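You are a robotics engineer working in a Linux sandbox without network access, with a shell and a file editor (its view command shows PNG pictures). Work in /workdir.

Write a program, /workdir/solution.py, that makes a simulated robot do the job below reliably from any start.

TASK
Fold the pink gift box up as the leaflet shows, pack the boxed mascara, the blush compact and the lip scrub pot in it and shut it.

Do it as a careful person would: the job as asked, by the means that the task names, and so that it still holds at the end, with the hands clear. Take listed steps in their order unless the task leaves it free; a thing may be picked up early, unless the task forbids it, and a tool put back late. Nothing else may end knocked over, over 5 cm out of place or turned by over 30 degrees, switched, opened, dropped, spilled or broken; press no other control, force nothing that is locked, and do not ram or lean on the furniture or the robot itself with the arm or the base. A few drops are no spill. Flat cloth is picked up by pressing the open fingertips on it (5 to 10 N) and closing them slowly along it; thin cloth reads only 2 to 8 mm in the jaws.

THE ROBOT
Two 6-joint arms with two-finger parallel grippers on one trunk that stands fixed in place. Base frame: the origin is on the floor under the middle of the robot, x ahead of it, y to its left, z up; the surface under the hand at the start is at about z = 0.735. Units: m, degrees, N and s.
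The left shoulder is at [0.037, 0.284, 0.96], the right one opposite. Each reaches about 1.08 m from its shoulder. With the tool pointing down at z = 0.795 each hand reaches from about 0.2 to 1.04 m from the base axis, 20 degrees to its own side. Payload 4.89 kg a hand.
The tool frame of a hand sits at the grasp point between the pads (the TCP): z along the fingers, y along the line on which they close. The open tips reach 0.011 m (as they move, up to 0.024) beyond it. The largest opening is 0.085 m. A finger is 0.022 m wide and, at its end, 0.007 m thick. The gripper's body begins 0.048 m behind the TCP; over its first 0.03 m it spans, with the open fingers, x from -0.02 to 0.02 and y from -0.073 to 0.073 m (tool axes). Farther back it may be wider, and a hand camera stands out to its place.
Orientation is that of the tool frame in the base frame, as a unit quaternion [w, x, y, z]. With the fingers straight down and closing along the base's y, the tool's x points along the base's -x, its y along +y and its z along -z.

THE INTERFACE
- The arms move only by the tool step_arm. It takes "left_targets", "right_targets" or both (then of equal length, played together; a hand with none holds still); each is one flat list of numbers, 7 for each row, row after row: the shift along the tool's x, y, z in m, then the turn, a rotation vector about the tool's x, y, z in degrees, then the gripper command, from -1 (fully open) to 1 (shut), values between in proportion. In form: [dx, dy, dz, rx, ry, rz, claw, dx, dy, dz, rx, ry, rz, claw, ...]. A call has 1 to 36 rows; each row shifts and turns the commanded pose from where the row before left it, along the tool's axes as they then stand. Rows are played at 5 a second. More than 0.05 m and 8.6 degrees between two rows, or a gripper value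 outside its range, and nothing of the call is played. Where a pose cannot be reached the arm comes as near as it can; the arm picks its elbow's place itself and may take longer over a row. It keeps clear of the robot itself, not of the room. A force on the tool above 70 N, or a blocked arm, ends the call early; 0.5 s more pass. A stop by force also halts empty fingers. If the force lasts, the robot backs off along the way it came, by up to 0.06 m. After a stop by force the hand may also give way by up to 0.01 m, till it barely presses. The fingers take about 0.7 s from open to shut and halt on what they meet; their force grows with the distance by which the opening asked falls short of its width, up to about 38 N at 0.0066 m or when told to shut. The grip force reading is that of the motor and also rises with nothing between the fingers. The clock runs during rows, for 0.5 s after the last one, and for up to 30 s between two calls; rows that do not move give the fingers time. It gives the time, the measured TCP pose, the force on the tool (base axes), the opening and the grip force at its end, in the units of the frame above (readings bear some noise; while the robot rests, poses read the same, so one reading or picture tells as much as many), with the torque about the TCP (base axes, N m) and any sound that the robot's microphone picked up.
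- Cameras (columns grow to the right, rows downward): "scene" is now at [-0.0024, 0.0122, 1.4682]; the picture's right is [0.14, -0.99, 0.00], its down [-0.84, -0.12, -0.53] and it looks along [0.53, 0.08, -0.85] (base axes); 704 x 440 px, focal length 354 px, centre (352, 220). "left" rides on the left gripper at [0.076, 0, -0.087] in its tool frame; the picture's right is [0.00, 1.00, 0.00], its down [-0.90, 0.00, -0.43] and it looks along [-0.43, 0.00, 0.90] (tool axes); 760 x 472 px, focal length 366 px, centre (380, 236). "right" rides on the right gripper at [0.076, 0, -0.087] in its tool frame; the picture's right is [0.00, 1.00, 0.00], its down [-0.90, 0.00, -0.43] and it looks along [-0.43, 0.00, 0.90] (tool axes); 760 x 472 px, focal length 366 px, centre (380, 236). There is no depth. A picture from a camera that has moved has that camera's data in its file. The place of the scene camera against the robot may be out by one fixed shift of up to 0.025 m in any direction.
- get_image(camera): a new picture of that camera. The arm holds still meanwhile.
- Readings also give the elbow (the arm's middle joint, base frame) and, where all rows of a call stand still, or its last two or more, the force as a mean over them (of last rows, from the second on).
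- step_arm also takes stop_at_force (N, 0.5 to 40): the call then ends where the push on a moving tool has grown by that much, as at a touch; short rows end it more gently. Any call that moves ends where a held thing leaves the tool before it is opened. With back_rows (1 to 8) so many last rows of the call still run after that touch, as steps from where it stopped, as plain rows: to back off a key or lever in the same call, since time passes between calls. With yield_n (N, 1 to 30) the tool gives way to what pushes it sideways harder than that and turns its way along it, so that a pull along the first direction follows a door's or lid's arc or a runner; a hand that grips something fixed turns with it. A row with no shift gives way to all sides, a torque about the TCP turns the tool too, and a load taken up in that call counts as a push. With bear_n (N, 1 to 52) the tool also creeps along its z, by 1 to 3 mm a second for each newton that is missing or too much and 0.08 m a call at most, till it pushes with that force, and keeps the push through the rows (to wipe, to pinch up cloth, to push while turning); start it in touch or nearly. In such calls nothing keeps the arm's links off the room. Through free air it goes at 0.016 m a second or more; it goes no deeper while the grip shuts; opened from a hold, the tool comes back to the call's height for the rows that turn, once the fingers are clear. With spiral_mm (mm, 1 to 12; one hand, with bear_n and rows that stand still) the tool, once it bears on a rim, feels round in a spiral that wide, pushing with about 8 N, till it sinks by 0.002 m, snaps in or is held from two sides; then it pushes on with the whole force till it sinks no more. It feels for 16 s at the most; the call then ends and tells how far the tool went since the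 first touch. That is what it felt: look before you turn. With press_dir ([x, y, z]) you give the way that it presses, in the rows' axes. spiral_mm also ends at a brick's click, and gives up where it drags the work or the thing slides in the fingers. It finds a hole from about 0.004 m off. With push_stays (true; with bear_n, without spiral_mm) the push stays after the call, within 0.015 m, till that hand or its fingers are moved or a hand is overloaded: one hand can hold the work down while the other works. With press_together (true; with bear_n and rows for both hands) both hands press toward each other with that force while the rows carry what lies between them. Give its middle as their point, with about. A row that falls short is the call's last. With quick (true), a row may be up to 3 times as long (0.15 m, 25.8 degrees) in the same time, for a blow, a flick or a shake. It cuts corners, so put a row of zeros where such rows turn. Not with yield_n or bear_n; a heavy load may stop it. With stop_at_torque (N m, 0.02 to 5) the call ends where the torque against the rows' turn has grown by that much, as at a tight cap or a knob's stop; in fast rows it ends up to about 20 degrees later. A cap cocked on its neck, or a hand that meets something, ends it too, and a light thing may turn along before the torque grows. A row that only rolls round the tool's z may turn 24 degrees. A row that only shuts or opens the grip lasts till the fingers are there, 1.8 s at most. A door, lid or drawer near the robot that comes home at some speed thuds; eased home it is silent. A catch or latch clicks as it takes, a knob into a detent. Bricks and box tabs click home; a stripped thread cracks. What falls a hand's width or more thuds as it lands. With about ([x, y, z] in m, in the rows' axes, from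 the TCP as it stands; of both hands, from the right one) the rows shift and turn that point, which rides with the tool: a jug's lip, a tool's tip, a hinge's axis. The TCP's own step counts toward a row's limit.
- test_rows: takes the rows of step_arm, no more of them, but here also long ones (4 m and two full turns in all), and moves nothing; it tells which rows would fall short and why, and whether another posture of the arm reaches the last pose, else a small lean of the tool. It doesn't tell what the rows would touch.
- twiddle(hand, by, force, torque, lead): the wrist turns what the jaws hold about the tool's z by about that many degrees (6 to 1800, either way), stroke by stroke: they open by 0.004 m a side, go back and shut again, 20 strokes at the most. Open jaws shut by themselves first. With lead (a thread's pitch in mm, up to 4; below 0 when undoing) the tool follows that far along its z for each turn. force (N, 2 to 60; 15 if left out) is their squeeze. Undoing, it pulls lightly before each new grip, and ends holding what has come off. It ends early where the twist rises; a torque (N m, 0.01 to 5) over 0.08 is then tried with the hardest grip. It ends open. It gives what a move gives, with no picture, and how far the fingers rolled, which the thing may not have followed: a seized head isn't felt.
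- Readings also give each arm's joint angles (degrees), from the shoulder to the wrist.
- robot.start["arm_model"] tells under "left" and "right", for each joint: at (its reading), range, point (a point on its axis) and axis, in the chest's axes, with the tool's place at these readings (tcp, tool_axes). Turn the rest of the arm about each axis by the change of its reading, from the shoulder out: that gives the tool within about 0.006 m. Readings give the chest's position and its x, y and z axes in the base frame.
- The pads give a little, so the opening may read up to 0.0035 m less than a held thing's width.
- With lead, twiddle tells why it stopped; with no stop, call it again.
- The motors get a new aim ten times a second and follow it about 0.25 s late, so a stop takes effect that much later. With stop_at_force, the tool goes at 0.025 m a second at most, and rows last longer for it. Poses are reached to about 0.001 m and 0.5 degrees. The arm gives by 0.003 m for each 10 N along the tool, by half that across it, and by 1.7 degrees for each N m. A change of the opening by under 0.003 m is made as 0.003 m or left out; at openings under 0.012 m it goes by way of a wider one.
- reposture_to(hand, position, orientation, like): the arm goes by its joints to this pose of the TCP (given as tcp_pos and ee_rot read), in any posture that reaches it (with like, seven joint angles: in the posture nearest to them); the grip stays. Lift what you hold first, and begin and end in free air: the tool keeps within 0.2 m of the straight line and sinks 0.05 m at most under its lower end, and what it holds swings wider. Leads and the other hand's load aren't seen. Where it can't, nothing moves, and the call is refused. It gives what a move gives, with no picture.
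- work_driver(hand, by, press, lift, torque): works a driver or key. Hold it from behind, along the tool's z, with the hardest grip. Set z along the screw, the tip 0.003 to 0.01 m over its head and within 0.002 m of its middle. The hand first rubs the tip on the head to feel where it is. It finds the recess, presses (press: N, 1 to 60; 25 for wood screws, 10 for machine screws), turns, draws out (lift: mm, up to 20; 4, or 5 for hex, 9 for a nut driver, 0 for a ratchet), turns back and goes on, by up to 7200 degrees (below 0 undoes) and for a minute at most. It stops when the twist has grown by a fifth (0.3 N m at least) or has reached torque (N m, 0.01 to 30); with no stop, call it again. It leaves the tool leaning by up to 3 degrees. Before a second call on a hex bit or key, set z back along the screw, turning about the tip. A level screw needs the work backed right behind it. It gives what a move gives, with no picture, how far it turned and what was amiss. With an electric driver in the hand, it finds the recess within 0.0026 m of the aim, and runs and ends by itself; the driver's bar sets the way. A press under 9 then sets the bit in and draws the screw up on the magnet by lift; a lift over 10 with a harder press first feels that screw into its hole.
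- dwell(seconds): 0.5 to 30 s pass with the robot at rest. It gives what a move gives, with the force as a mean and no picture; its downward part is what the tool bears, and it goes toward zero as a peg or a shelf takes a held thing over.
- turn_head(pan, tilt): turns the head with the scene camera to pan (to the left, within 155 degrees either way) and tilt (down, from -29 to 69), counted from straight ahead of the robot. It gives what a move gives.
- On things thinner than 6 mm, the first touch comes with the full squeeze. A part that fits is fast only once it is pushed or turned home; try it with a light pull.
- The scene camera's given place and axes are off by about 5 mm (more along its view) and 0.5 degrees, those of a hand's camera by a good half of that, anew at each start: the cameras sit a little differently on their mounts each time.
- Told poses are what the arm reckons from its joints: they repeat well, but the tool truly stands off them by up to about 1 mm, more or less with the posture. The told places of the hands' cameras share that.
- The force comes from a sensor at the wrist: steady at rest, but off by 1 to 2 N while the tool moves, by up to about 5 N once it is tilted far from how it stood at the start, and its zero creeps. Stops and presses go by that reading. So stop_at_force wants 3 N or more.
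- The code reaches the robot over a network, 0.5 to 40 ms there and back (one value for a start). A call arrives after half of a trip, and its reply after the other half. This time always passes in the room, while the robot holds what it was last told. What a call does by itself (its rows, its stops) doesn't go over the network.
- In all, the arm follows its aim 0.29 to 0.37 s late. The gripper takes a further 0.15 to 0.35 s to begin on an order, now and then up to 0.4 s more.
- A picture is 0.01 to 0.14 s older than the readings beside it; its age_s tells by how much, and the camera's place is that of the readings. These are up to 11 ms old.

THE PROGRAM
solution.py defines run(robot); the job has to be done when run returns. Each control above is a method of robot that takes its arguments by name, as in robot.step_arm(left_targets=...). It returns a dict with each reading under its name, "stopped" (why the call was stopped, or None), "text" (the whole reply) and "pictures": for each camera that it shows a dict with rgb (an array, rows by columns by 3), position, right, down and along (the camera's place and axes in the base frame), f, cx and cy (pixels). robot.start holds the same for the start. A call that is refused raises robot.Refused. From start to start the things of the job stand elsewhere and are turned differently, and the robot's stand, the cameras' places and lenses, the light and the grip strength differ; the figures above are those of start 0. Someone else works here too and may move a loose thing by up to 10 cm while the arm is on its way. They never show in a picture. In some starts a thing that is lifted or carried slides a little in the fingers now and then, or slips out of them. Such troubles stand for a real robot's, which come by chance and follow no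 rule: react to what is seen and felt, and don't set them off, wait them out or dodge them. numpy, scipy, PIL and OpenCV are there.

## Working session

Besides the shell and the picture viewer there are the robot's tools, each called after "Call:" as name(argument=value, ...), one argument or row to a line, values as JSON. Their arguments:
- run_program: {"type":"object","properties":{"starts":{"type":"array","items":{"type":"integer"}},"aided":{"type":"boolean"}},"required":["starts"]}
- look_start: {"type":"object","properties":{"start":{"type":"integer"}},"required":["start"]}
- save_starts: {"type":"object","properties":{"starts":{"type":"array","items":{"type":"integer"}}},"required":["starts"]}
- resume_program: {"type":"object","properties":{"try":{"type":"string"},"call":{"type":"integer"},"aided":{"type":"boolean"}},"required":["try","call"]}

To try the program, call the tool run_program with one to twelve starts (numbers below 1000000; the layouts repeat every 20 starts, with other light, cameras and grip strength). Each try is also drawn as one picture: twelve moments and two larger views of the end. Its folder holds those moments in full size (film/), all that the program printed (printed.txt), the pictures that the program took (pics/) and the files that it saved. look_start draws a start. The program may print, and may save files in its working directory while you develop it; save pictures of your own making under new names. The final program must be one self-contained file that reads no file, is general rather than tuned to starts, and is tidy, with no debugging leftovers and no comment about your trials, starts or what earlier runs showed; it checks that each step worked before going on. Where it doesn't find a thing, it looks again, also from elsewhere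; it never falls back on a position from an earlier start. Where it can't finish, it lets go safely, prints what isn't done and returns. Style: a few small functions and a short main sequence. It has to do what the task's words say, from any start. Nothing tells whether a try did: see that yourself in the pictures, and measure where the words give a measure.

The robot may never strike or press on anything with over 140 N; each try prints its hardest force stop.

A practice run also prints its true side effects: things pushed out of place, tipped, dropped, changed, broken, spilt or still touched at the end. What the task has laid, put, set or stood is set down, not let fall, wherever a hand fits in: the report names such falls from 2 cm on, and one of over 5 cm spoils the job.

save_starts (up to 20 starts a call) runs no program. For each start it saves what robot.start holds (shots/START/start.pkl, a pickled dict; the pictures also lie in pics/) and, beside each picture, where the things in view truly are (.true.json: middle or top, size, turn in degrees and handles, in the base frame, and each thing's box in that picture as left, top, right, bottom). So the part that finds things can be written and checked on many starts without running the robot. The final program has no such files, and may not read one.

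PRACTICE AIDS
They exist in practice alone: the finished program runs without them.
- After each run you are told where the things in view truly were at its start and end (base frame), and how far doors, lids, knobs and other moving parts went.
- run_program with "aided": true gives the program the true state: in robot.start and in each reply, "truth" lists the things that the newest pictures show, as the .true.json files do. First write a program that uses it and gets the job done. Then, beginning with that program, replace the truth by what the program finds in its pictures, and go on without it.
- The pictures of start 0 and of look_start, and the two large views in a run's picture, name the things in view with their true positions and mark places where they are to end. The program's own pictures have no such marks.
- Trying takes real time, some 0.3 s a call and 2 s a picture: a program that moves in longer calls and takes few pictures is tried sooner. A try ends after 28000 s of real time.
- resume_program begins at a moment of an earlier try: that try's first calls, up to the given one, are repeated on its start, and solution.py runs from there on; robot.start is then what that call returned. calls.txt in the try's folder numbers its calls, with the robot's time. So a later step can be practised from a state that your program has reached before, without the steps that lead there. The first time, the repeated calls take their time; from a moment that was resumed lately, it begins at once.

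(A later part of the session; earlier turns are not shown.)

```bash
cd /workdir && sed -n 900,1305p solution.py; cp solution.py final_082.py
```

```text
    box, worker, part = job.box, job.other(holder), PANELS[name]
    hinge, length = (vec(0, -0.119, 0), 0.052) if name == "inner wall" else (part.hinge, part.length)
    beside = Stop(hinge + part.out * (length + 0.015), axes)
    path, forces = [see, above(beside), beside, *path], iter(range(13 if axes is UPRIGHT else 19, 30, 3))

    def attempt():
        job.secure(holder, grip, path)
        job.edge_error = pry(worker, box, hinge, part.out, length, axes, next(forces))
        box.expect({"wall top": 12, name: 14} if name == "inner wall" else {name: 25})
        job.look(worker, see, name)
        return box.angles[name] + box.angles[part.parent] > 15
    job.repeat(f"lifting the {name}", attempt)


def stand_up(job, holder, grip, see, name, path, expected, least):
    """Over-fold a lifted panel until it stands at no less than the least angle."""
    box, worker = job.box, job.other(holder)

    def attempt():
        if box.angles[name] < 12:
            lift_edge(job, holder, grip, see, name, path.approach[0].axes)
        job.secure(holder, grip, [see, *path.approach, *path.deep])
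        over_fold(worker, box, path)
        box.expect(expected)
        job.look(worker, see, name)
        return box.angles[name] > least
    job.repeat(f"folding the {name}", attempt)


def fold_sides(job):
    for side in ("left", "right"):
        name = f"{side} side"
        path = over_fold_path(PANELS[name], FROM_FRONT, -0.03 * Y, 0.03, 165, 22)
        expected = {name: 89, f"{side} front ear": -22, f"{side} back ear": -22}
        stand_up(job, job.left, ON_BASE, SEE_BASE, name, path, expected, 83)


def ear_stop(sx, sy, angle, gap=0.0, up=0.0):
    """The fingertip low behind an ear that stands at an angle."""
    c, s = cos_sin(angle)
    along, normal = vec(-sx * s, sy * c, 0), vec(sx * c, sy * s, 0)
    heading, lean = (180, 25) if sy < 0 else (270 - sx * (90 - max(angle, 0)), 9 * max(s, 0))
    axes = attitude(heading, (90 * sy, lean), (0, sx * min(0, 14 * c)))
    height = 0.007 + up + girth(axes, Z) + np.interp(angle, [0, 45, 90, 150], [0, 0.003, 0.002, 0])
    return Stop(vec(sx * 0.084, sy * 0.0633, height) + 0.044 * along + normal * (0.0015 + girth(axes, normal) + gap), axes)


def fold_ear(job, sx, sy):
    box, hand, name = job.box, job.right, f"{'left' if sx < 0 else 'right'} {'front' if sy < 0 else 'back'} ear"
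    grip, force, see = (ON_BASE, 35, SEE_BASE) if sy < 0 else (ON_LID_ASIDE, 25, Stop(vec(0, 0, 0.14), FROM_FRONT))
    approach = [ear_stop(sx, sy, -42, 0.008, 0.08), ear_stop(sx, sy, -42, 0.008)]
    sweep = [ear_stop(sx, sy, angle) for angle in np.linspace(-28, 154, 17)]
    back = [ear_stop(sx, sy, angle) for angle in (134, 114, 94, 74)] + [ear_stop(sx, sy, 74, 0.004, 0.07)]

    def attempt():
        job.secure(job.left, grip, [see, *approach, *sweep[::2]], force)
        hand.move(box, *approach, step=0.025)
        hand.move(box, *sweep, step=0.008)
        hand.wait(7)
        hand.move(box, *back, step=0.015)
        box.expect({name: 88})
        job.look(hand, see, name)
        return box.angles[name] > 75
    job.repeat(f"folding the {name}", attempt)


def fold_ears(job):
    for sx, sy in ((1, -1), (-1, -1), (-1, 1), (1, 1)):
        fold_ear(job, sx, sy)


def square_side(job, sx):
    """Push a side upright, as the front wall only rolls over ears that stand square."""
    axes = attitude(180, (-90, 20))
    outside_wall = Stop(vec(sx * 0.112, -0.02, 0.036), axes)
    job.secure(job.left, ON_BASE_ASIDE, [SEE_FRONT, outside_wall])
    job.right.move(job.box, above(outside_wall), outside_wall, step=0.025)
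    job.right.move(job.box, Stop(vec(sx * 0.0955, -0.02, 0.036)), step=0.003)
    job.right.move(job.box, outside_wall, step=0.004)
    job.right.rise()


def wall_stops(*keys):
    return [Stop(vec(0, y, z), attitude(180, (-90, lean)), opening) for y, z, lean, opening in keys]


# The ways that raise the front wall (from flat, or after it sprang back), roll it over the ears and squeeze it.
RAISE = wall_stops((-0.19, 0.035, 20, 0), (-0.188, 0.0035, 20, 0), (-0.174, 0.0035, 20, 0), (-0.1645, 0.019, 20, 0),
                   (-0.151, 0.038, 20, 0), (-0.13, 0.062, 25, 0), (-0.101, 0.079, 30, 0.01), (-0.0723, 0.0735, 35, 0.03))
STRADDLE = wall_stops((-0.1, 0.053, 35, 0.07), (-0.04, 0.058, 35, 0.07))
ROLL = wall_stops((-0.053, 0.0576, 35, 0.04), (-0.0493, 0.041, 28, 0.044), (-0.049, 0.0326, 20, 0.042), (-0.051, 0.0245, 12, 0.037))
SQUEEZE = wall_stops((-0.0535, 0.017, 8, 0.031), (-0.056, 0.011, 3, 0.025), (-0.059, 0.0135, 3, 0.004), (-0.061, 0.015, 5, 0),
                     (-0.0625, 0.016, 5, 0), (-0.0625, 0.016, 5, 0), (-0.062, 0.014, 0, 0), (-0.062, 0.014, 0, 0.0075))


def follow_wall(hand, frame, stops):
    """Follow a way along the front wall unless it jams, then drag the inner wall down until its tabs click."""
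    hand.move(frame, above(stops[0]), stops[0], step=0.02)
    for stop in stops[1:]:
        for _ in range(3):
            with suppress(Slipped):
                hand.move(frame, stop, step=0.004, turn=2)
                break
        if np.linalg.norm(hand.force(frame)) > 28:
            raise Trouble("the front wall jams")
    for force in (15, 25, 35, 45):
        if "click" not in hand.heard and hand.where(frame)[2] > 0.007:
            with suppress(Slipped):
                hand.press(frame, -Z, force, stay=False)


def see_wall(job):
    """See whether the rolled front wall stands or has sprung back."""
    box = job.box
    box.expect({"front wall": 89, "wall top": 78, "inner wall": 101})
    job.look(job.right, SEE_FRONT, "front wall")
    if box.angles["front wall"] < 70:
        box.expect({"wall top": 52, "inner wall": 60})


def roll_wall(job, outward):
    """Roll the front wall over the ears, that far outward of where it is seen, and tell whether both tabs have clicked."""
    box, hand = job.box, job.right
    for sx, name in ((1, "right side"), (-1, "left side")):
        if box.angles[name] < 87:
            square_side(job, sx)
    if box.angles["wall top"] + box.angles["inner wall"] < 15:
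        lift_edge(job, job.left, ON_BASE_ASIDE, SEE_FRONT, "inner wall", UPRIGHT, RAISE)
        outward = job.edge_error
    job.secure(job.left, ON_BASE_ASIDE, [SEE_FRONT, *RAISE, *ROLL, *SQUEEZE])
    wall, frame = box.angles["front wall"], Frame(*box.world(-outward * Y)[:2], box.pose[2])
    try:
        follow_wall(hand, frame, (RAISE + ROLL if wall < 30 else STRADDLE + ROLL if wall < 70 else []) + SQUEEZE)
    finally:
        hand.let_go(0.035)
        see_wall(job)
    if box.angles["front wall"] >= 70:
        job.hold(hand, Stop(vec(0, -0.061, 0.053), UPRIGHT), 5)
        hand.press(box, -Z, 25, np.zeros((10, 3)))
        hand.rise()
        see_wall(job)
    return hand.heard.count("click") > 1


def fold_front_wall(job):
    job.right.heard, offsets = "", cycle((0.0005, 0.002, 0.0035))
    job.repeat("locking the front wall", lambda: roll_wall(job, next(offsets)), 9)
    square = ("front wall", "wall top", "inner wall", "left side", "right side", "left front ear", "right front ear")
    job.box.expect(dict.fromkeys(square, 90.0), loose=False)


def flap_grip(wall, flap, opening=0.0, along=0.026):
    """The fingers on the flap's faces, with the back wall and flap at the given angles."""
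    tip = vec(0, 0.0666, CARD / 2) + 0.1724 * swing(Y, Z, wall) + along * swing(Y, Z, wall + flap)
    return Stop(tip, attitude(180, (-90, wall + flap - 90)), opening)


def pinch(hand, box, grip):
    hand.move(box, grip._replace(opening=0.015), grip, grip, grip, grip)
    if not hand.holds_card():
        hand.move(box, grip._replace(opening=0.03))
        raise Trouble("the flap is not between the fingers")


def fold_back_wall(job):
    """Raise the back wall by the flap, then lay the lid down again to fold its wings and flap on the table."""
    box, hand = job.box, job.left
    lift_edge(job, job.right, ON_LID_FROM_FRONT, SEE_FLAP, "flap", UPRIGHT)
    approach = [Stop(vec(0, y, z), attitude(180, (90, 55)), 0.03) for y, z in ((0.285, 0.1), (0.285, 0.021), (0.258, 0.021))]
    up = [flap_grip(*angles) for angles in ((20, 25), (33, 20), (45, 15), (58, 10), (70, 5), (84, 3), (97, 0))]
    down = [flap_grip(*angles) for angles in ((80, 5), (65, 10), (50, 15), (35, 20), (20, 30), (10, 35), (0, 40))]

    def attempt():
        job.secure(job.right, ON_WALL, [SEE_FLAP, *approach, *up], 25)
        hand.move(box, *approach, step=0.012)
        pinch(hand, box, flap_grip(1, 34))
        hand.move(box, *up, step=0.012)
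        hand.wait(2)
        raised = hand.holds_card()
        hand.move(box, *down, step=0.012)
        hand.wait(3)
        box.expect({"back wall": 5, "lid": 0, "flap": 18})
        job.right.rise()
        job.hold(job.right, ON_LID_FROM_FRONT, 35)
        hand.move(box, *[flap_grip(0, 45, 0.02)] * 3, flap_grip(0, 45, 0.02, 0.06), step=0.012)
        hand.rise()
        return raised
    job.repeat("raising the back wall", attempt)


def fold_lid_parts(job):
    path = over_fold_path(PANELS["flap"], UPRIGHT, 0 * X, 0.026, 138)
    stand_up(job, job.right, ON_LID_FROM_FRONT, SEE_FLAP, "flap", path, {"flap": 79}, 70)
    job.right.rise()
    job.right.move(job.box, SEE_LID)
    for name in ("left wing", "right wing"):
        path = over_fold_path(PANELS[name], FROM_FRONT, -0.01 * Y, 0.026, 172)
        stand_up(job, job.left, ON_LID, SEE_LID, name, path, {name: 98}, 90)


def lid_stop(wall, lid, lean, along=0.1, gap=0.0):
    """The fingertip on the lid's outer face, with the back wall and lid at the given angles."""
    axes, normal = attitude(180, (90, lean)), swing(Y, Z, wall + lid - 90)
    on_lid = vec(0, 0.0666, CARD / 2) + 0.049 * swing(Y, Z, wall) + along * swing(Y, Z, wall + lid)
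    return Stop(on_lid + normal * (CARD / 2 + girth(axes, normal) + gap), axes)


LID_UP = [lid_stop(*key) for key in ((20, 0, 50, 0.108), (35, 0, 50, 0.108), (60, 0, 40, 0.105), (90, 0, 35, 0.105), (90, 10, 35))]
LID_OVER = [lid_stop(90, 25, 35), lid_stop(90, 40, 40)]
LID_IN = [lid_stop(90, lid, 40) for lid in np.linspace(41, 81, 60)]


def stand_back_wall(job):
    """Lift the lid by its flap, get a fingertip under it and push the back wall up."""
    box, hand = job.box, job.left
    under = [Stop(vec(0, y, z), attitude(180, (90, lean))) for y, z, lean in ((0.27, 0.13, 20), (0.27, 0.05, 50), (0.25, 0.012, 50), (0.225, 0.012, 50))]
    lifts = [flap_grip(wall, flap, 0, 0.018) for wall, flap in ((10, 85), (20, 85), (30, 85), (42, 85))]

    def attempt():
        job.secure(job.right, ON_WALL, [SEE_FLAP, *lifts, *under, *LID_UP, *LID_OVER, LID_IN[-1]], 25)
        hand.move(box, flap_grip(0, 88, 0.03, 0.08), flap_grip(0, 88, 0.03, 0.018), step=0.02)
        pinch(hand, box, flap_grip(0, 88, 0, 0.018))
        hand.move(box, *lifts, step=0.008)
        hand.wait(3)
        hand.move(box, *[flap_grip(wall, 90, 0, 0.018) for wall in (30, 22, 14)], step=0.008)
        hand.move(box, *[flap_grip(14, 90, 0.02, 0.018)] * 3, flap_grip(14, 90, 0.02, 0.06), step=0.01)
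        hand.move(box, *under, step=0.015)
        hand.move(box, *LID_UP, step=0.008)
        hand.wait(5)
        hand.move(box, *[lid_stop(wall, 0, 45, 0.105) for wall in (80, 65, 50, 40)], Stop(vec(0, 0.27, 0.1)), step=0.012)
        job.park(hand)
        job.right.rise(0.2)
        box.expect({"back wall": 45, "lid": 1})
        job.look(job.right, SEE_BOX, "back wall")
        return box.angles["back wall"] > 35
    job.repeat("standing the back wall", attempt)


# ---------------------------------------------------------------- packing

def spot_items(job, view):
    """The places of the items that the view shows; none can lie on the leaflet or where another is."""
    allowed, places = outside(job.around.leaflet.local(PLAN), LEAFLET + (0.005, 0.06)) > 0, {}
    for item in ITEMS:
        place = find_item(item, view, allowed)
        if place:
            places[item.name] = place
            allowed &= outside(place.local(PLAN), item.half, item.corner) > 0.005
    return places


def locate(job, item):
    """Look for an item where it was last, then over the tray, the box and the table round them."""
    hand, tray, box = job.right, job.around.tray, job.box
    spots = [job.places[item.name].origin, tray.origin, box.origin, (tray.origin + box.origin) / 2, tray.origin - 0.15 * Y]
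    for spot, height in zip(spots, (0.2, 0.26, 0.26, 0.26, 0.26)):
        with suppress(OutOfReach):
            hand.move(ROOM, Stop(vec(np.clip(spot[0] + 0.02, 0.37, 0.45 if height > 0.22 else 0.7), spot[1], height), UPRIGHT))
        seen = spot_items(job, hand.view())
        job.places.update(seen)
        if item.name in seen:
            return seen[item.name]
    raise Trouble(f"the {item.name} was not found")


def is_packed(box, item, place, slack):
    """Whether the item lies in the box, within slack of its goal and out of the way of the wings and flap."""
    ends = box.local(place.world(vec((1, 1, 0), (1, -1, 0), (-1, 1, 0), (-1, -1, 0)) * (*(item.half - item.corner), 0)))
    inside = np.all(outside(ends - 0.005 * Y, vec(0.071, 0.055)) < -item.corner)
    return inside and np.linalg.norm(box.local(place.origin)[:2] - item.goal) < slack


def grasps(job, item, place):
    """Ways to take the item, best first: its frame, turned as the fingers meet it, and their stop in that frame."""
    pads = vec(*[(x, side * (item.half[1] + y), 0) for x in (-0.011, 0, 0.011) for y in (0.008, 0.016) for side in (-1, 1)])

    def cost(way):
        yaw, along, height, lean = way
        tips = Frame(*place.pose[:2], yaw).world(pads + along * X)
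        gaps = [outside(job.places[other.name].local(tips), other.half, other.corner) for other in ITEMS if other is not item]
        gaps.append(abs(outside(job.box.local(tips), vec(0.084, 0.063))) - 0.01)
        if height < RIM:
            gaps.append(abs(outside(job.around.tray.local(tips), TRAY)) - 0.002)
        return 20000 * max(0, 0.008 - np.min(gaps)) + abs(wrap(yaw - 200)) + 10 * abs(lean) + 2000 * abs(along) + 60 * (height > RIM)
    yaws = range(0, 360, 15) if item.corner else (place.pose[2], place.pose[2] + 180)
    alongs = [0] if item.corner else np.linspace(-0.04, 0.04, 9)
    for yaw, along, height, lean in sorted(product(yaws, alongs, (0.011, RIM + 0.0015), (0, 12, -12, 22, -22)), key=cost):
        axes = attitude(0, (0, lean))
        yield Frame(*place.pose[:2], yaw), Stop(vec(along, 0, height + girth(axes, Z) / 2), axes, 2 * item.half[1] + 0.014)


def set_down(hand, height, opening):
    """Lower what the fingers still hold until it touches, then let go."""
    with suppress(Trouble):
        if hand.read("grasp_force") > 3:
            hand.shift(ROOM, (TABLE + height - hand.tip[2]) * Z, step=0.001, stop_at_force=3)
    hand.let_go(opening)
    hand.rise(0.15)


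def carry(job, item, place):
    """Take the item with a light grip and set it down on the floor of the box."""
    hand, goal = job.right, Frame(*job.box.world((*item.goal, 0))[:2], job.box.pose[2] + item.heading)
    width = 2 * item.half[1]
    for frame, grip in grasps(job, item, place):
        if all(in_reach(end, {hand: [above(grip), grip, above(grip)]}) for end in (frame, goal)):
            break
    else:
        raise Trouble(f"the {item.name} is out of reach")
    hand.move(frame, above(grip), above(grip, 0.04))
    if hand.move(frame, grip, step=0.004, stop_at_force=4):
        raise Trouble(f"the fingers met something over the {item.name}")
    try:
        for short in (0.003, 0.006):
            hand.grip(width - short)
            if hand.read("grasp_force") > 10:
                break
        else:
            raise Trouble(f"the {item.name} is not between the fingers")
        grip = grip._replace(opening=hand.opening)
        hand.move(frame, above(grip, 0.085), step=0.015)
        hand.move(goal, above(grip, 0.085), step=0.02)
        hand.move(goal, above(grip, 0.032), step=0.012)
        job.places[item.name] = goal
    finally:
        set_down(hand, grip.tip[2] - 0.005, width + 0.007)


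def pack_item(job, item, slack):
    def attempt():
        job.look(job.right, SEE_BOX)
        place = locate(job, item)
        if not is_packed(job.box, item, place, slack):
            carry(job, item, place)
            place = locate(job, item)
        return is_packed(job.box, item, place, slack)
    job.repeat(f"packing the {item.name}", attempt)


def pack(job):
    """Pack the items in their order; one that is hemmed in gets a second turn once the others are out of its way."""
    left_over = []
    for item in ITEMS:
        try:
            pack_item(job, item, 0.012)
        except Trouble:
            left_over.append(item)
    for item in left_over:
        pack_item(job, item, np.inf)


# ---------------------------------------------------------------- shutting

def tuck_flap(job):
    """Bring the lid over while the right finger holds the box and guides the flap in; it rocks so that the flap can't stick."""
    box, left, right = job.box, job.left, job.right
    job.look(right, above(ON_WALL, 0.13))
    job.hold(right, ON_WALL, 25)
    left.move(box, Stop(vec(0, 0.27, 0.22), LID_UP[1].axes))
    left.move(box, Stop(vec(0, 0.27, 0.1)), lid_stop(35, 0, 50, 0.108), step=0.02)
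    rocking = [Stop(box.local(right.tip), rotation(Y, 12 * cos_sin(24 * row)[1]) @ ON_WALL.axes) for row in range(1, 31)]
    if left.move(box, *LID_UP[2:], *LID_OVER, step=0.005, stop_at_force=14) or any(
            move_together(box, {left: half, right: rocking}, stop_at_force=20) for half in (LID_IN[:30], LID_IN[30:])):
        left.move(box, *LID_OVER[::-1], *LID_UP[:0:-1], Stop(vec(0, 0.27, 0.1)), step=0.015)
        raise Trouble("the flap does not go in")


def close_lid(job):
    """Tuck the flap in, press the lid home against the right finger and see whether it stays down."""
    box, left, right = job.box, job.left, job.right
    tuck_flap(job)
    right.back_off(box, 0.009 * Z, 0.003)
    backstop = attitude(-90, (-90, 25))
    right.move(box, Stop(vec(0, -0.088, 0.06), backstop), Stop(vec(0, -0.088, 0.035)), Stop(vec(0, -0.079, 0.035)), step=0.01)
    left.press(box, -Z, 8, np.zeros((14, 3)))
    left.press(box, -Z, 8, [-0.001 * Y] * 12)
    left.wait(8)
    left.back_off(box, 0.012 * Z, 0.001)
    right.shift(box, vec(0, -0.03, 0.03))
    left.shift(box, vec(0, 0.04, 0.06), step=0.01)
    job.park(left)
    box.expect({"back wall": 88, "lid": 90, "flap": 88, "left wing": 95, "right wing": 95})
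    right.rise(0.2)
    job.look(right, SEE_BOX, "back wall", "lid")
    return box.angles["back wall"] + box.angles["lid"] > 170


def shut(job):
    job.repeat("shutting the lid", lambda: close_lid(job), 2)


STEPS = (("finding the box", survey), ("turning the blank", turn_blank), ("the sides", fold_sides), ("the ears", fold_ears),
         ("the front wall", fold_front_wall), ("the back wall", fold_back_wall), ("the wings and flap", fold_lid_parts),
         ("standing the lid up", stand_back_wall), ("packing", pack), ("shutting the lid", shut))


def run(robot):
    job = Job(robot)
    for number, (_, step) in enumerate(STEPS):
        try:
            step(job)
        except (Trouble, robot.Refused) as trouble:
            print(f"Stopped: {trouble}. Not done: {', '.join(name for name, _ in STEPS[number:])}.")
            job.back_away()
            return
```

Call:
run_program(
  starts=[209,208,219,202,200,203,204,206,211,213,215,217],
  aided=false,
)

```text
start 209: the program ran to its end; ended at 1421 s after 816 calls; force stops 0; side effects: none; picture: runs/082_start209/film.png
truly, at the start (base frame, m): pink gift box middle [0.463, 0.259, 0.736], turned 151.0 degrees; boxed mascara middle [0.401, -0.282, 0.749], turned 169.0 degrees; pink gift box inside top [0.462, 0.258, 0.738], turned 151.0 degrees; blush compact middle [0.433, -0.212, 0.748], turned 152.0 degrees; lip scrub pot middle [0.428, -0.134, 0.749], turned 173.0 degrees; gift box leaflet middle [0.726, 0.099, 0.868], turned -91.0 degrees; spares tray middle [0.422, -0.207, 0.743], turned 164.0 degrees; pink gift box left side middle [0.557, 0.206, 0.736], turned to -0.0 degrees (shut 90.0, open 0.0); pink gift box left front ear middle [0.603, 0.286, 0.736], turned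 to -0.0 degrees (shut 90.0, open 0.0); pink gift box left back ear middle [0.512, 0.127, 0.736], turned to 0.0 degrees (shut 90.0, open 0.0); pink gift box front wall middle [0.507, 0.339, 0.736], turned to -0.0 degrees (shut 90.0, open 0.0); pink gift box wall top middle [0.521, 0.363, 0.736], turned to -0.0 degrees (shut 90.0, open 0.0); pink gift box left lid wing middle [0.459, 0.054, 0.736], turned to 0.0 degrees (shut 90.0, open 0.0); pink gift box inner wall middle [0.535, 0.387, 0.736], turned to -0.0 degrees (shut 90.0, open 0.0); pink gift box back wall middle [0.418, 0.18, 0.736], turned to -0.0 degrees (shut 90.0, open 0.0); pink gift box lid middle [0.375, 0.105, 0.736], turned to -0.0 degrees (shut 90.0, open 0.0)
truly, at the end (base frame, m): pink gift box middle [0.472, 0.225, 0.736], turned 1.0 degrees; pink gift box inside top [0.472, 0.227, 0.738], turned 1.0 degrees; pink gift box lid middle [0.472, 0.232, 0.785], turned to 92.8 degrees (shut 90.0, open 0.0); pink gift box back wall middle [0.471, 0.293, 0.761], turned to 87.5 degrees (shut 90.0, open 0.0); pink gift box wall top middle [0.473, 0.161, 0.785], turned to 93.8 degrees (shut 90.0, open 0.0); pink gift box right back ear middle [0.527, 0.289, 0.761], turned to 89.4 degrees (shut 90.0, open 0.0); pink gift box right lid wing middle [0.549, 0.23, 0.767], turned to 98.6 degrees (shut 90.0, open 0.0); pink gift box right side middle [0.556, 0.226, 0.761], turned to 90.2 degrees (shut 90.0, open 0.0); pink gift box left back ear middle [0.414, 0.287, 0.761], turned to 89.4 degrees (shut 90.0, open 0.0); pink gift box lid flap middle [0.473, 0.17, 0.765], turned to 86.9 degrees (shut 90.0, open 0.0); pink gift box left lid wing middle [0.396, 0.228, 0.767], turned to 100.8 degrees (shut 90.0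, open 0.0); pink gift box inner wall middle [0.473, 0.165, 0.761], turned to 85.3 degrees (shut 90.0, open 0.0); pink gift box front wall middle [0.473, 0.158, 0.761], turned to 89.4 degrees (shut 90.0, open 0.0); pink gift box right front ear middle [0.528, 0.162, 0.761], turned to 89.6 degrees (shut 90.0, open 0.0); pink gift box left side middle [0.388, 0.223, 0.761], turned to 90.0 degrees (shut 90.0, open 0.0); pink gift box left front ear middle [0.418, 0.161, 0.761], turned to 89.6 degrees (shut 90.0, open 0.0)
truly, parts that move: pink gift box left side turns from 90 (shut) to 0 (open) degrees: -0 at the start, -0 to 160.4 on the way, 90 at the end; pink gift box left front ear turns from 90 (shut) to 0 (open) degrees: -0 at the start, -77 to 150.2 on the way, 89.6 at the end; pink gift box left back ear turns from 90 (shut) to 0 (open) degrees: 0 at the start, -77 to 151.2 on the way, 89.4 at the end; pink gift box front wall turns from 90 (shut) to 0 (open) degrees: -0 at the start, -0 to 90.6 on the way, 89.4 at the end; pink gift box wall top turns from 90 (shut) to 0 (open) degrees: -0 at the start, -0 to 98.2 on the way, 93.8 at the end; pink gift box left lid wing turns from 90 (shut) to 0 (open) degrees: 0 at the start, 0 to 169.8 on the way, 100.8 at the end; pink gift box inner wall turns from 90 (shut) to 0 (open) degrees: -0 at the start, -0 to 105.8 on the way, 85.3 at the end; pink gift box back wall turns from 90 (shut) to 0 (open) degrees: -0 at the start, -0 to 90.5 on the way, 87.5 at the end
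packing the lip scrub pot: the lip scrub pot is not between the fingers

start 208: the program ran to its end; ended at 1040 s after 573 calls; force stops 0; side effects: none; picture: runs/082_start208/film.png
truly, at the start (base frame, m): pink gift box middle [0.478, 0.229, 0.736], turned -29.0 degrees; boxed mascara middle [0.546, -0.075, 0.749], turned 17.0 degrees; pink gift box inside top [0.478, 0.23, 0.738], turned -29.0 degrees; blush compact middle [0.549, -0.152, 0.748], turned 0.0 degrees; lip scrub pot middle [0.59, -0.219, 0.749], turned 21.0 degrees; gift box leaflet middle [0.8, 0.155, 0.868], turned -90.0 degrees; pink gift box right lid wing middle [0.65, 0.34, 0.736], turned to 0.0 degrees (shut 90.0, open 0.0); pink gift box right back ear middle [0.616, 0.256, 0.736], turned to 0.0 degrees (shut 90.0, open 0.0); pink gift box lid middle [0.563, 0.384, 0.736], turned to -0.0 degrees (shut 90.0, open 0.0); pink gift box right side middle [0.573, 0.177, 0.736], turned to -0.0 degrees (shut 90.0, open 0.0); pink gift box back wall middle [0.521, 0.309, 0.736], turned to -0.0 degrees (shut 90.0, open 0.0); pink gift box lid flap middle [0.602, 0.456, 0.736], turned to 0.0 degrees (shut 90.0, open 0.0); spares tray middle [0.561, -0.151, 0.743], turned 12.0 degrees; pink gift box right front ear middle [0.528, 0.096, 0.736], turned to -0.0 degrees (shut 90.0, open 0.0); pink gift box left lid wing middle [0.478, 0.434, 0.736], turned to 0.0 degrees (shut 90.0, open 0.0); pink gift box left back ear middle [0.426, 0.36, 0.736], turned to 0.0 degrees (shut 90.0, open 0.0)
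truly, at the end (base frame, m): pink gift box middle [0.482, 0.223, 0.736], turned -2.0 degrees; boxed mascara middle [0.483, 0.259, 0.748], turned -2.0 degrees; pink gift box inside top [0.483, 0.225, 0.738], turned -2.0 degrees; pink gift box lid middle [0.483, 0.23, 0.784], turned to 93.4 degrees (shut 90.0, open 0.0); pink gift box back wall middle [0.485, 0.291, 0.761], turned to 87.5 degrees (shut 90.0, open 0.0); pink gift box wall top middle [0.48, 0.159, 0.785], turned to 91.7 degrees (shut 90.0, open 0.0); pink gift box right back ear middle [0.541, 0.284, 0.761], turned to 89.5 degrees (shut 90.0, open 0.0); pink gift box right lid wing middle [0.559, 0.224, 0.766], turned to 99.7 degrees (shut 90.0, open 0.0); pink gift box right side middle [0.566, 0.219, 0.761], turned to 90.3 degrees (shut 90.0, open 0.0); pink gift box left back ear middle [0.429, 0.289, 0.761], turned to 89.4 degrees (shut 90.0, open 0.0); pink gift box left lid wing middle [0.406, 0.231, 0.766], turned to 100.2 degrees (shut 90.0, open 0.0); pink gift box lid flap middle [0.48, 0.168, 0.763], turned to 86.3 degrees (shut 90.0, open 0.0); pink gift box inner wall middle [0.48, 0.163, 0.761], turned to 87.4 degrees (shut 90.0, open 0.0); pink gift box front wall middle [0.48, 0.156, 0.761], turned to 89.4 degrees (shut 90.0, open 0.0); pink gift box right front ear middle [0.534, 0.157, 0.761], turned to 89.6 degrees (shut 90.0, open 0.0); pink gift box left side middle [0.399, 0.227, 0.761], turned to 90.0 degrees (shut 90.0, open 0.0)
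truly, parts that move: pink gift box right lid wing turns from 90 (shut) to 0 (open) degrees: 0 at the start, 0 to 167.8 on the way, 99.7 at the end; pink gift box right back ear turns from 90 (shut) to 0 (open) degrees: 0 at the start, -76.3 to 154.2 on the way, 89.5 at the end; pink gift box lid turns from 90 (shut) to 0 (open) degrees: -0 at the start, -0.8 to 93.4 on the way, 93.4 at the end; pink gift box right side turns from 90 (shut) to 0 (open) degrees: -0 at the start, -0 to 160.2 on the way, 90.3 at the end; pink gift box back wall turns from 90 (shut) to 0 (open) degrees: -0 at the start, -0 to 90.5 on the way, 87.5 at the end; pink gift box lid flap turns from 90 (shut) to 0 (open) degrees: 0 at the start, -2.5 to 132.9 on the way, 86.3 at the end; pink gift box right front ear turns from 90 (shut) to 0 (open) degrees: -0 at the start, -76.3 to 152.4 on the way, 89.6 at the end; pink gift box left lid wing turns from 90 (shut) to 0 (open) degrees: 0 at the start, 0 to 168.4 on the way, 100.2 at the end
packing the boxed mascara: stopped in row 5 (right hand): the held thing left the tool; the commanded pose is now the measured one

start 219: the program ran to its end; ended at 1086 s after 581 calls; force stops 0; side effects: none; picture: runs/082_start219/film.png
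truly, at the start (base frame, m): pink gift box middle [0.432, 0.113, 0.736], turned 10.0 degrees; boxed mascara middle [0.445, -0.16, 0.749], turned 102.0 degrees; pink gift box inside top [0.431, 0.114, 0.738], turned 10.0 degrees; blush compact middle [0.522, -0.163, 0.748], turned 85.0 degrees; lip scrub pot middle [0.593, -0.129, 0.749], turned 106.0 degrees; gift box leaflet middle [0.724, 0.186, 0.868], turned -92.0 degrees; pink gift box right back ear middle [0.522, 0.221, 0.736], turned to 0.0 degrees (shut 90.0, open 0.0); pink gift box right side middle [0.539, 0.132, 0.736], turned to -0.0 degrees (shut 90.0, open 0.0); pink gift box right lid wing middle [0.496, 0.308, 0.736], turned to 0.0 degrees (shut 90.0, open 0.0); pink gift box right front ear middle [0.555, 0.041, 0.736], turned to -0.0 degrees (shut 90.0, open 0.0); pink gift box back wall middle [0.415, 0.202, 0.736], turned to -0.0 degrees (shut 90.0, open 0.0); spares tray middle [0.523, -0.151, 0.743], turned 97.0 degrees; pink gift box lid middle [0.4, 0.287, 0.736], turned to -0.0 degrees (shut 90.0, open 0.0); pink gift box front wall middle [0.448, 0.023, 0.736], turned to -0.0 degrees (shut 90.0, open 0.0); pink gift box lid flap middle [0.385, 0.367, 0.736], turned to 0.0 degrees (shut 90.0, open 0.0); pink gift box wall top middle [0.453, -0.005, 0.736], turned to -0.0 degrees (shut 90.0, open 0.0)
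truly, at the end (base frame, m): pink gift box middle [0.428, 0.164, 0.736], turned 1.0 degrees; pink gift box inside top [0.428, 0.166, 0.738], turned 1.0 degrees; lip scrub pot middle [0.466, 0.155, 0.749], turned 92.0 degrees; pink gift box lid middle [0.428, 0.171, 0.785], turned to 93.0 degrees (shut 90.0, open 0.0); pink gift box back wall middle [0.427, 0.232, 0.761], turned to 87.5 degrees (shut 90.0, open 0.0); pink gift box wall top middle [0.43, 0.1, 0.785], turned to 93.8 degrees (shut 90.0, open 0.0); pink gift box right back ear middle [0.483, 0.228, 0.761], turned to 89.4 degrees (shut 90.0, open 0.0); pink gift box right lid wing middle [0.505, 0.17, 0.767], turned to 99.6 degrees (shut 90.0, open 0.0); pink gift box left back ear middle [0.371, 0.226, 0.761], turned to 89.5 degrees (shut 90.0, open 0.0); pink gift box right side middle [0.512, 0.166, 0.761], turned to 89.9 degrees (shut 90.0, open 0.0); pink gift box left lid wing middle [0.352, 0.167, 0.767], turned to 99.0 degrees (shut 90.0, open 0.0); pink gift box lid flap middle [0.429, 0.109, 0.764], turned to 86.6 degrees (shut 90.0, open 0.0); pink gift box inner wall middle [0.43, 0.104, 0.761], turned to 85.4 degrees (shut 90.0, open 0.0); pink gift box front wall middle [0.43, 0.097, 0.761], turned to 89.4 degrees (shut 90.0, open 0.0); pink gift box left side middle [0.344, 0.162, 0.761], turned to 90.0 degrees (shut 90.0, open 0.0); pink gift box right front ear middle [0.484, 0.102, 0.761], turned to 89.6 degrees (shut 90.0, open 0.0)
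truly, parts that move: pink gift box right back ear turns from 90 (shut) to 0 (open) degrees: 0 at the start, -76.8 to 151.7 on the way, 89.4 at the end; pink gift box right side turns from 90 (shut) to 0 (open) degrees: -0 at the start, -0 to 160.3 on the way, 89.9 at the end; pink gift box right lid wing turns from 90 (shut) to 0 (open) degrees: 0 at the start, 0 to 167.5 on the way, 99.6 at the end; pink gift box right front ear turns from 90 (shut) to 0 (open) degrees: -0 at the start, -76.9 to 151.2 on the way, 89.6 at the end; pink gift box back wall turns from 90 (shut) to 0 (open) degrees: -0 at the start, -0 to 90.5 on the way, 87.5 at the end; pink gift box lid turns from 90 (shut) to 0 (open) degrees: -0 at the start, -1.4 to 93 on the way, 93 at the end; pink gift box front wall turns from 90 (shut) to 0 (open) degrees: -0 at the start, -0 to 90.6 on the way, 89.4 at the end; pink gift box lid flap turns from 90 (shut) to 0 (open) degrees: 0 at the start, -2.6 to 133.5 on the way, 86.6 at the end
packing the boxed mascara: the fingers met something over the boxed mascara

start 202: the program ran to its end; ended at 1069 s after 593 calls; force stops 0; side effects: none; picture: runs/082_start202/film.png
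truly, at the start (base frame, m): pink gift box middle [0.513, 0.132, 0.736], turned -1.0 degrees; boxed mascara middle [0.381, -0.121, 0.749], turned 78.0 degrees; pink gift box inside top [0.513, 0.133, 0.738], turned -1.0 degrees; blush compact middle [0.451, -0.155, 0.748], turned 61.0 degrees; lip scrub pot middle [0.529, -0.151, 0.749], turned 82.0 degrees; pink gift box right side middle [0.622, 0.129, 0.736], turned to -0.0 degrees (shut 90.0, open 0.0); pink gift box right back ear middle [0.623, 0.22, 0.736], turned to 0.0 degrees (shut 90.0, open 0.0); pink gift box back wall middle [0.515, 0.223, 0.736], turned to -0.0 degrees (shut 90.0, open 0.0); pink gift box right front ear middle [0.62, 0.037, 0.736], turned to -0.0 degrees (shut 90.0, open 0.0); pink gift box front wall middle [0.511, 0.04, 0.736], turned to -0.0 degrees (shut 90.0, open 0.0); pink gift box right lid wing middle [0.614, 0.31, 0.736], turned to 0.0 degrees (shut 90.0, open 0.0); gift box leaflet middle [0.825, 0.151, 0.868], turned -75.0 degrees; pink gift box lid middle [0.517, 0.309, 0.736], turned to -0.0 degrees (shut 90.0, open 0.0); pink gift box wall top middle [0.511, 0.012, 0.736], turned to -0.0 degrees (shut 90.0, open 0.0); pink gift box left side middle [0.404, 0.134, 0.736], turned to -0.0 degrees (shut 90.0, open 0.0); pink gift box left back ear middle [0.406, 0.224, 0.736], turned to 0.0 degrees (shut 90.0, open 0.0)
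truly, at the end (base frame, m): pink gift box middle [0.514, 0.184, 0.736], turned 0.0 degrees; pink gift box inside top [0.514, 0.185, 0.738], turned 0.0 degrees; pink gift box lid middle [0.514, 0.191, 0.785], turned to 92.8 degrees (shut 90.0, open 0.0); pink gift box back wall middle [0.514, 0.251, 0.761], turned to 87.5 degrees (shut 90.0, open 0.0); pink gift box wall top middle [0.514, 0.12, 0.785], turned to 93.5 degrees (shut 90.0, open 0.0); pink gift box right back ear middle [0.57, 0.247, 0.761], turned to 89.4 degrees (shut 90.0, open 0.0); pink gift box right lid wing middle [0.59, 0.188, 0.767], turned to 100.0 degrees (shut 90.0, open 0.0); pink gift box left back ear middle [0.458, 0.247, 0.76], turned to 89.6 degrees (shut 90.0, open 0.0); pink gift box right side middle [0.598, 0.184, 0.761], turned to 90.2 degrees (shut 90.0, open 0.0); pink gift box left lid wing middle [0.437, 0.188, 0.767], turned to 98.5 degrees (shut 90.0, open 0.0); pink gift box lid flap middle [0.514, 0.128, 0.765], turned to 86.8 degrees (shut 90.0, open 0.0); pink gift box inner wall middle [0.514, 0.124, 0.761], turned to 85.6 degrees (shut 90.0, open 0.0); pink gift box left side middle [0.43, 0.184, 0.761], turned to 91.3 degrees (shut 90.0, open 0.0); pink gift box front wall middle [0.514, 0.117, 0.761], turned to 89.4 degrees (shut 90.0, open 0.0); pink gift box right front ear middle [0.568, 0.12, 0.761], turned to 89.6 degrees (shut 90.0, open 0.0); pink gift box left front ear middle [0.46, 0.12, 0.76], turned to 89.6 degrees (shut 90.0, open 0.0)
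truly, parts that move: pink gift box right side turns from 90 (shut) to 0 (open) degrees: -0 at the start, -0 to 160.2 on the way, 90.2 at the end; pink gift box right back ear turns from 90 (shut) to 0 (open) degrees: 0 at the start, -76.5 to 153 on the way, 89.4 at the end; pink gift box back wall turns from 90 (shut) to 0 (open) degrees: -0 at the start, -0 to 90.5 on the way, 87.5 at the end; pink gift box right front ear turns from 90 (shut) to 0 (open) degrees: -0 at the start, -76.5 to 149.9 on the way, 89.6 at the end; pink gift box front wall turns from 90 (shut) to 0 (open) degrees: -0 at the start, -0 to 90.5 on the way, 89.4 at the end; pink gift box right lid wing turns from 90 (shut) to 0 (open) degrees: 0 at the start, 0 to 168.2 on the way, 100 at the end; pink gift box lid turns from 90 (shut) to 0 (open) degrees: -0 at the start, -0.8 to 94.1 on the way, 92.8 at the end; pink gift box wall top turns from 90 (shut) to 0 (open) degrees: -0 at the start, -0.1 to 98.5 on the way, 93.5 at the end

start 200: the program ran to its end; ended at 1067 s after 612 calls; force stops 0; side effects: none; picture: runs/082_start200/film.png
truly, at the start (base frame, m): pink gift box middle [0.449, 0.247, 0.736], turned -12.0 degrees; boxed mascara middle [0.544, -0.105, 0.749], turned -40.0 degrees; pink gift box inside top [0.449, 0.248, 0.738], turned -12.0 degrees; blush compact middle [0.482, -0.15, 0.748], turned -57.0 degrees; lip scrub pot middle [0.447, -0.221, 0.749], turned -36.0 degrees; gift box leaflet middle [0.804, 0.191, 0.868], turned -75.0 degrees; spares tray middle [0.489, -0.16, 0.743], turned -45.0 degrees; pink gift box right back ear middle [0.574, 0.312, 0.736], turned to 0.0 degrees (shut 90.0, open 0.0); pink gift box right lid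 wing middle [0.582, 0.402, 0.736], turned to 0.0 degrees (shut 90.0, open 0.0); pink gift box right side middle [0.555, 0.224, 0.736], turned to -0.0 degrees (shut 90.0, open 0.0); pink gift box lid middle [0.486, 0.42, 0.736], turned to -0.0 degrees (shut 90.0, open 0.0); pink gift box back wall middle [0.468, 0.336, 0.736], turned to -0.0 degrees (shut 90.0, open 0.0); pink gift box lid flap middle [0.503, 0.5, 0.736], turned to 0.0 degrees (shut 90.0, open 0.0); pink gift box right front ear middle [0.535, 0.133, 0.736], turned to -0.0 degrees (shut 90.0, open 0.0); pink gift box left lid wing middle [0.391, 0.443, 0.736], turned to 0.0 degrees (shut 90.0, open 0.0); pink gift box front wall middle [0.429, 0.157, 0.736], turned to -0.0 degrees (shut 90.0, open 0.0)
truly, at the end (base frame, m): pink gift box middle [0.466, 0.222, 0.736], turned 1.0 degrees; pink gift box inside top [0.466, 0.224, 0.738], turned 1.0 degrees; pink gift box lid middle [0.466, 0.229, 0.785], turned to 92.7 degrees (shut 90.0, open 0.0); pink gift box back wall middle [0.464, 0.29, 0.761], turned to 87.5 degrees (shut 90.0, open 0.0); pink gift box wall top middle [0.467, 0.159, 0.785], turned to 93.7 degrees (shut 90.0, open 0.0); pink gift box right lid wing middle [0.542, 0.228, 0.767], turned to 101.1 degrees (shut 90.0, open 0.0); pink gift box right back ear middle [0.52, 0.287, 0.76], turned to 89.5 degrees (shut 90.0, open 0.0); pink gift box right side middle [0.549, 0.224, 0.761], turned to 91.5 degrees (shut 90.0, open 0.0); pink gift box left back ear middle [0.408, 0.285, 0.761], turned to 89.5 degrees (shut 90.0, open 0.0); pink gift box left lid wing middle [0.389, 0.225, 0.767], turned to 98.4 degrees (shut 90.0, open 0.0); pink gift box lid flap middle [0.467, 0.167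, 0.765], turned to 86.9 degrees (shut 90.0, open 0.0); pink gift box inner wall middle [0.467, 0.163, 0.761], turned to 85.4 degrees (shut 90.0, open 0.0); pink gift box front wall middle [0.467, 0.155, 0.761], turned to 89.4 degrees (shut 90.0, open 0.0); pink gift box left side middle [0.382, 0.221, 0.761], turned to 90.0 degrees (shut 90.0, open 0.0); pink gift box right front ear middle [0.521, 0.16, 0.76], turned to 89.6 degrees (shut 90.0, open 0.0); pink gift box left front ear middle [0.412, 0.158, 0.761], turned to 89.6 degrees (shut 90.0, open 0.0)
truly, parts that move: pink gift box right back ear turns from 90 (shut) to 0 (open) degrees: 0 at the start, -76.9 to 152.2 on the way, 89.5 at the end; pink gift box right lid wing turns from 90 (shut) to 0 (open) degrees: 0 at the start, 0 to 170 on the way, 101.1 at the end; pink gift box right side turns from 90 (shut) to 0 (open) degrees: -0 at the start, -0 to 160.3 on the way, 91.5 at the end; pink gift box lid turns from 90 (shut) to 0 (open) degrees: -0 at the start, -0.8 to 92.8 on the way, 92.7 at the end; pink gift box back wall turns from 90 (shut) to 0 (open) degrees: -0 at the start, -0 to 90.5 on the way, 87.5 at the end; pink gift box lid flap turns from 90 (shut) to 0 (open) degrees: 0 at the start, -3.2 to 135 on the way, 86.9 at the end; pink gift box right front ear turns from 90 (shut) to 0 (open) degrees: -0 at the start, -76.9 to 151.9 on the way, 89.6 at the end; pink gift box left lid wing turns from 90 (shut) to 0 (open) degrees: 0 at the start, 0 to 165.4 on the way, 98.4 at the end

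start 203: the program ran to its end; ended at 1051 s after 601 calls; force stops 0; side effects: none; picture: runs/082_start203/film.png
truly, at the start (base frame, m): pink gift box middle [0.416, -0.017, 0.736], turned 12.0 degrees; boxed mascara middle [0.295, -0.309, 0.749], turned 89.0 degrees; pink gift box inside top [0.416, -0.015, 0.738], turned 12.0 degrees; blush compact middle [0.37, -0.329, 0.748], turned 72.0 degrees; lip scrub pot middle [0.446, -0.312, 0.749], turned 93.0 degrees; gift box leaflet middle [0.676, 0.106, 0.868], turned -76.0 degrees; pink gift box right front ear middle [0.542, -0.084, 0.736], turned to -0.0 degrees (shut 90.0, open 0.0); pink gift box right side middle [0.523, 0.007, 0.736], turned to -0.0 degrees (shut 90.0, open 0.0); pink gift box front wall middle [0.436, -0.106, 0.736], turned to -0.0 degrees (shut 90.0, open 0.0); pink gift box wall top middle [0.442, -0.133, 0.736], turned to -0.0 degrees (shut 90.0, open 0.0); pink gift box right back ear middle [0.503, 0.095, 0.736], turned to 0.0 degrees (shut 90.0, open 0.0); pink gift box inner wall middle [0.448, -0.16, 0.736], turned to 0.0 degrees (shut 90.0, open 0.0); spares tray middle [0.373, -0.318, 0.743], turned 84.0 degrees; pink gift box back wall middle [0.397, 0.072, 0.736], turned to -0.0 degrees (shut 90.0, open 0.0); pink gift box left front ear middle [0.33, -0.13, 0.736], turned to -0.0 degrees (shut 90.0, open 0.0); pink gift box right lid wing middle [0.473, 0.18, 0.736], turned to 0.0 degrees (shut 90.0, open 0.0)
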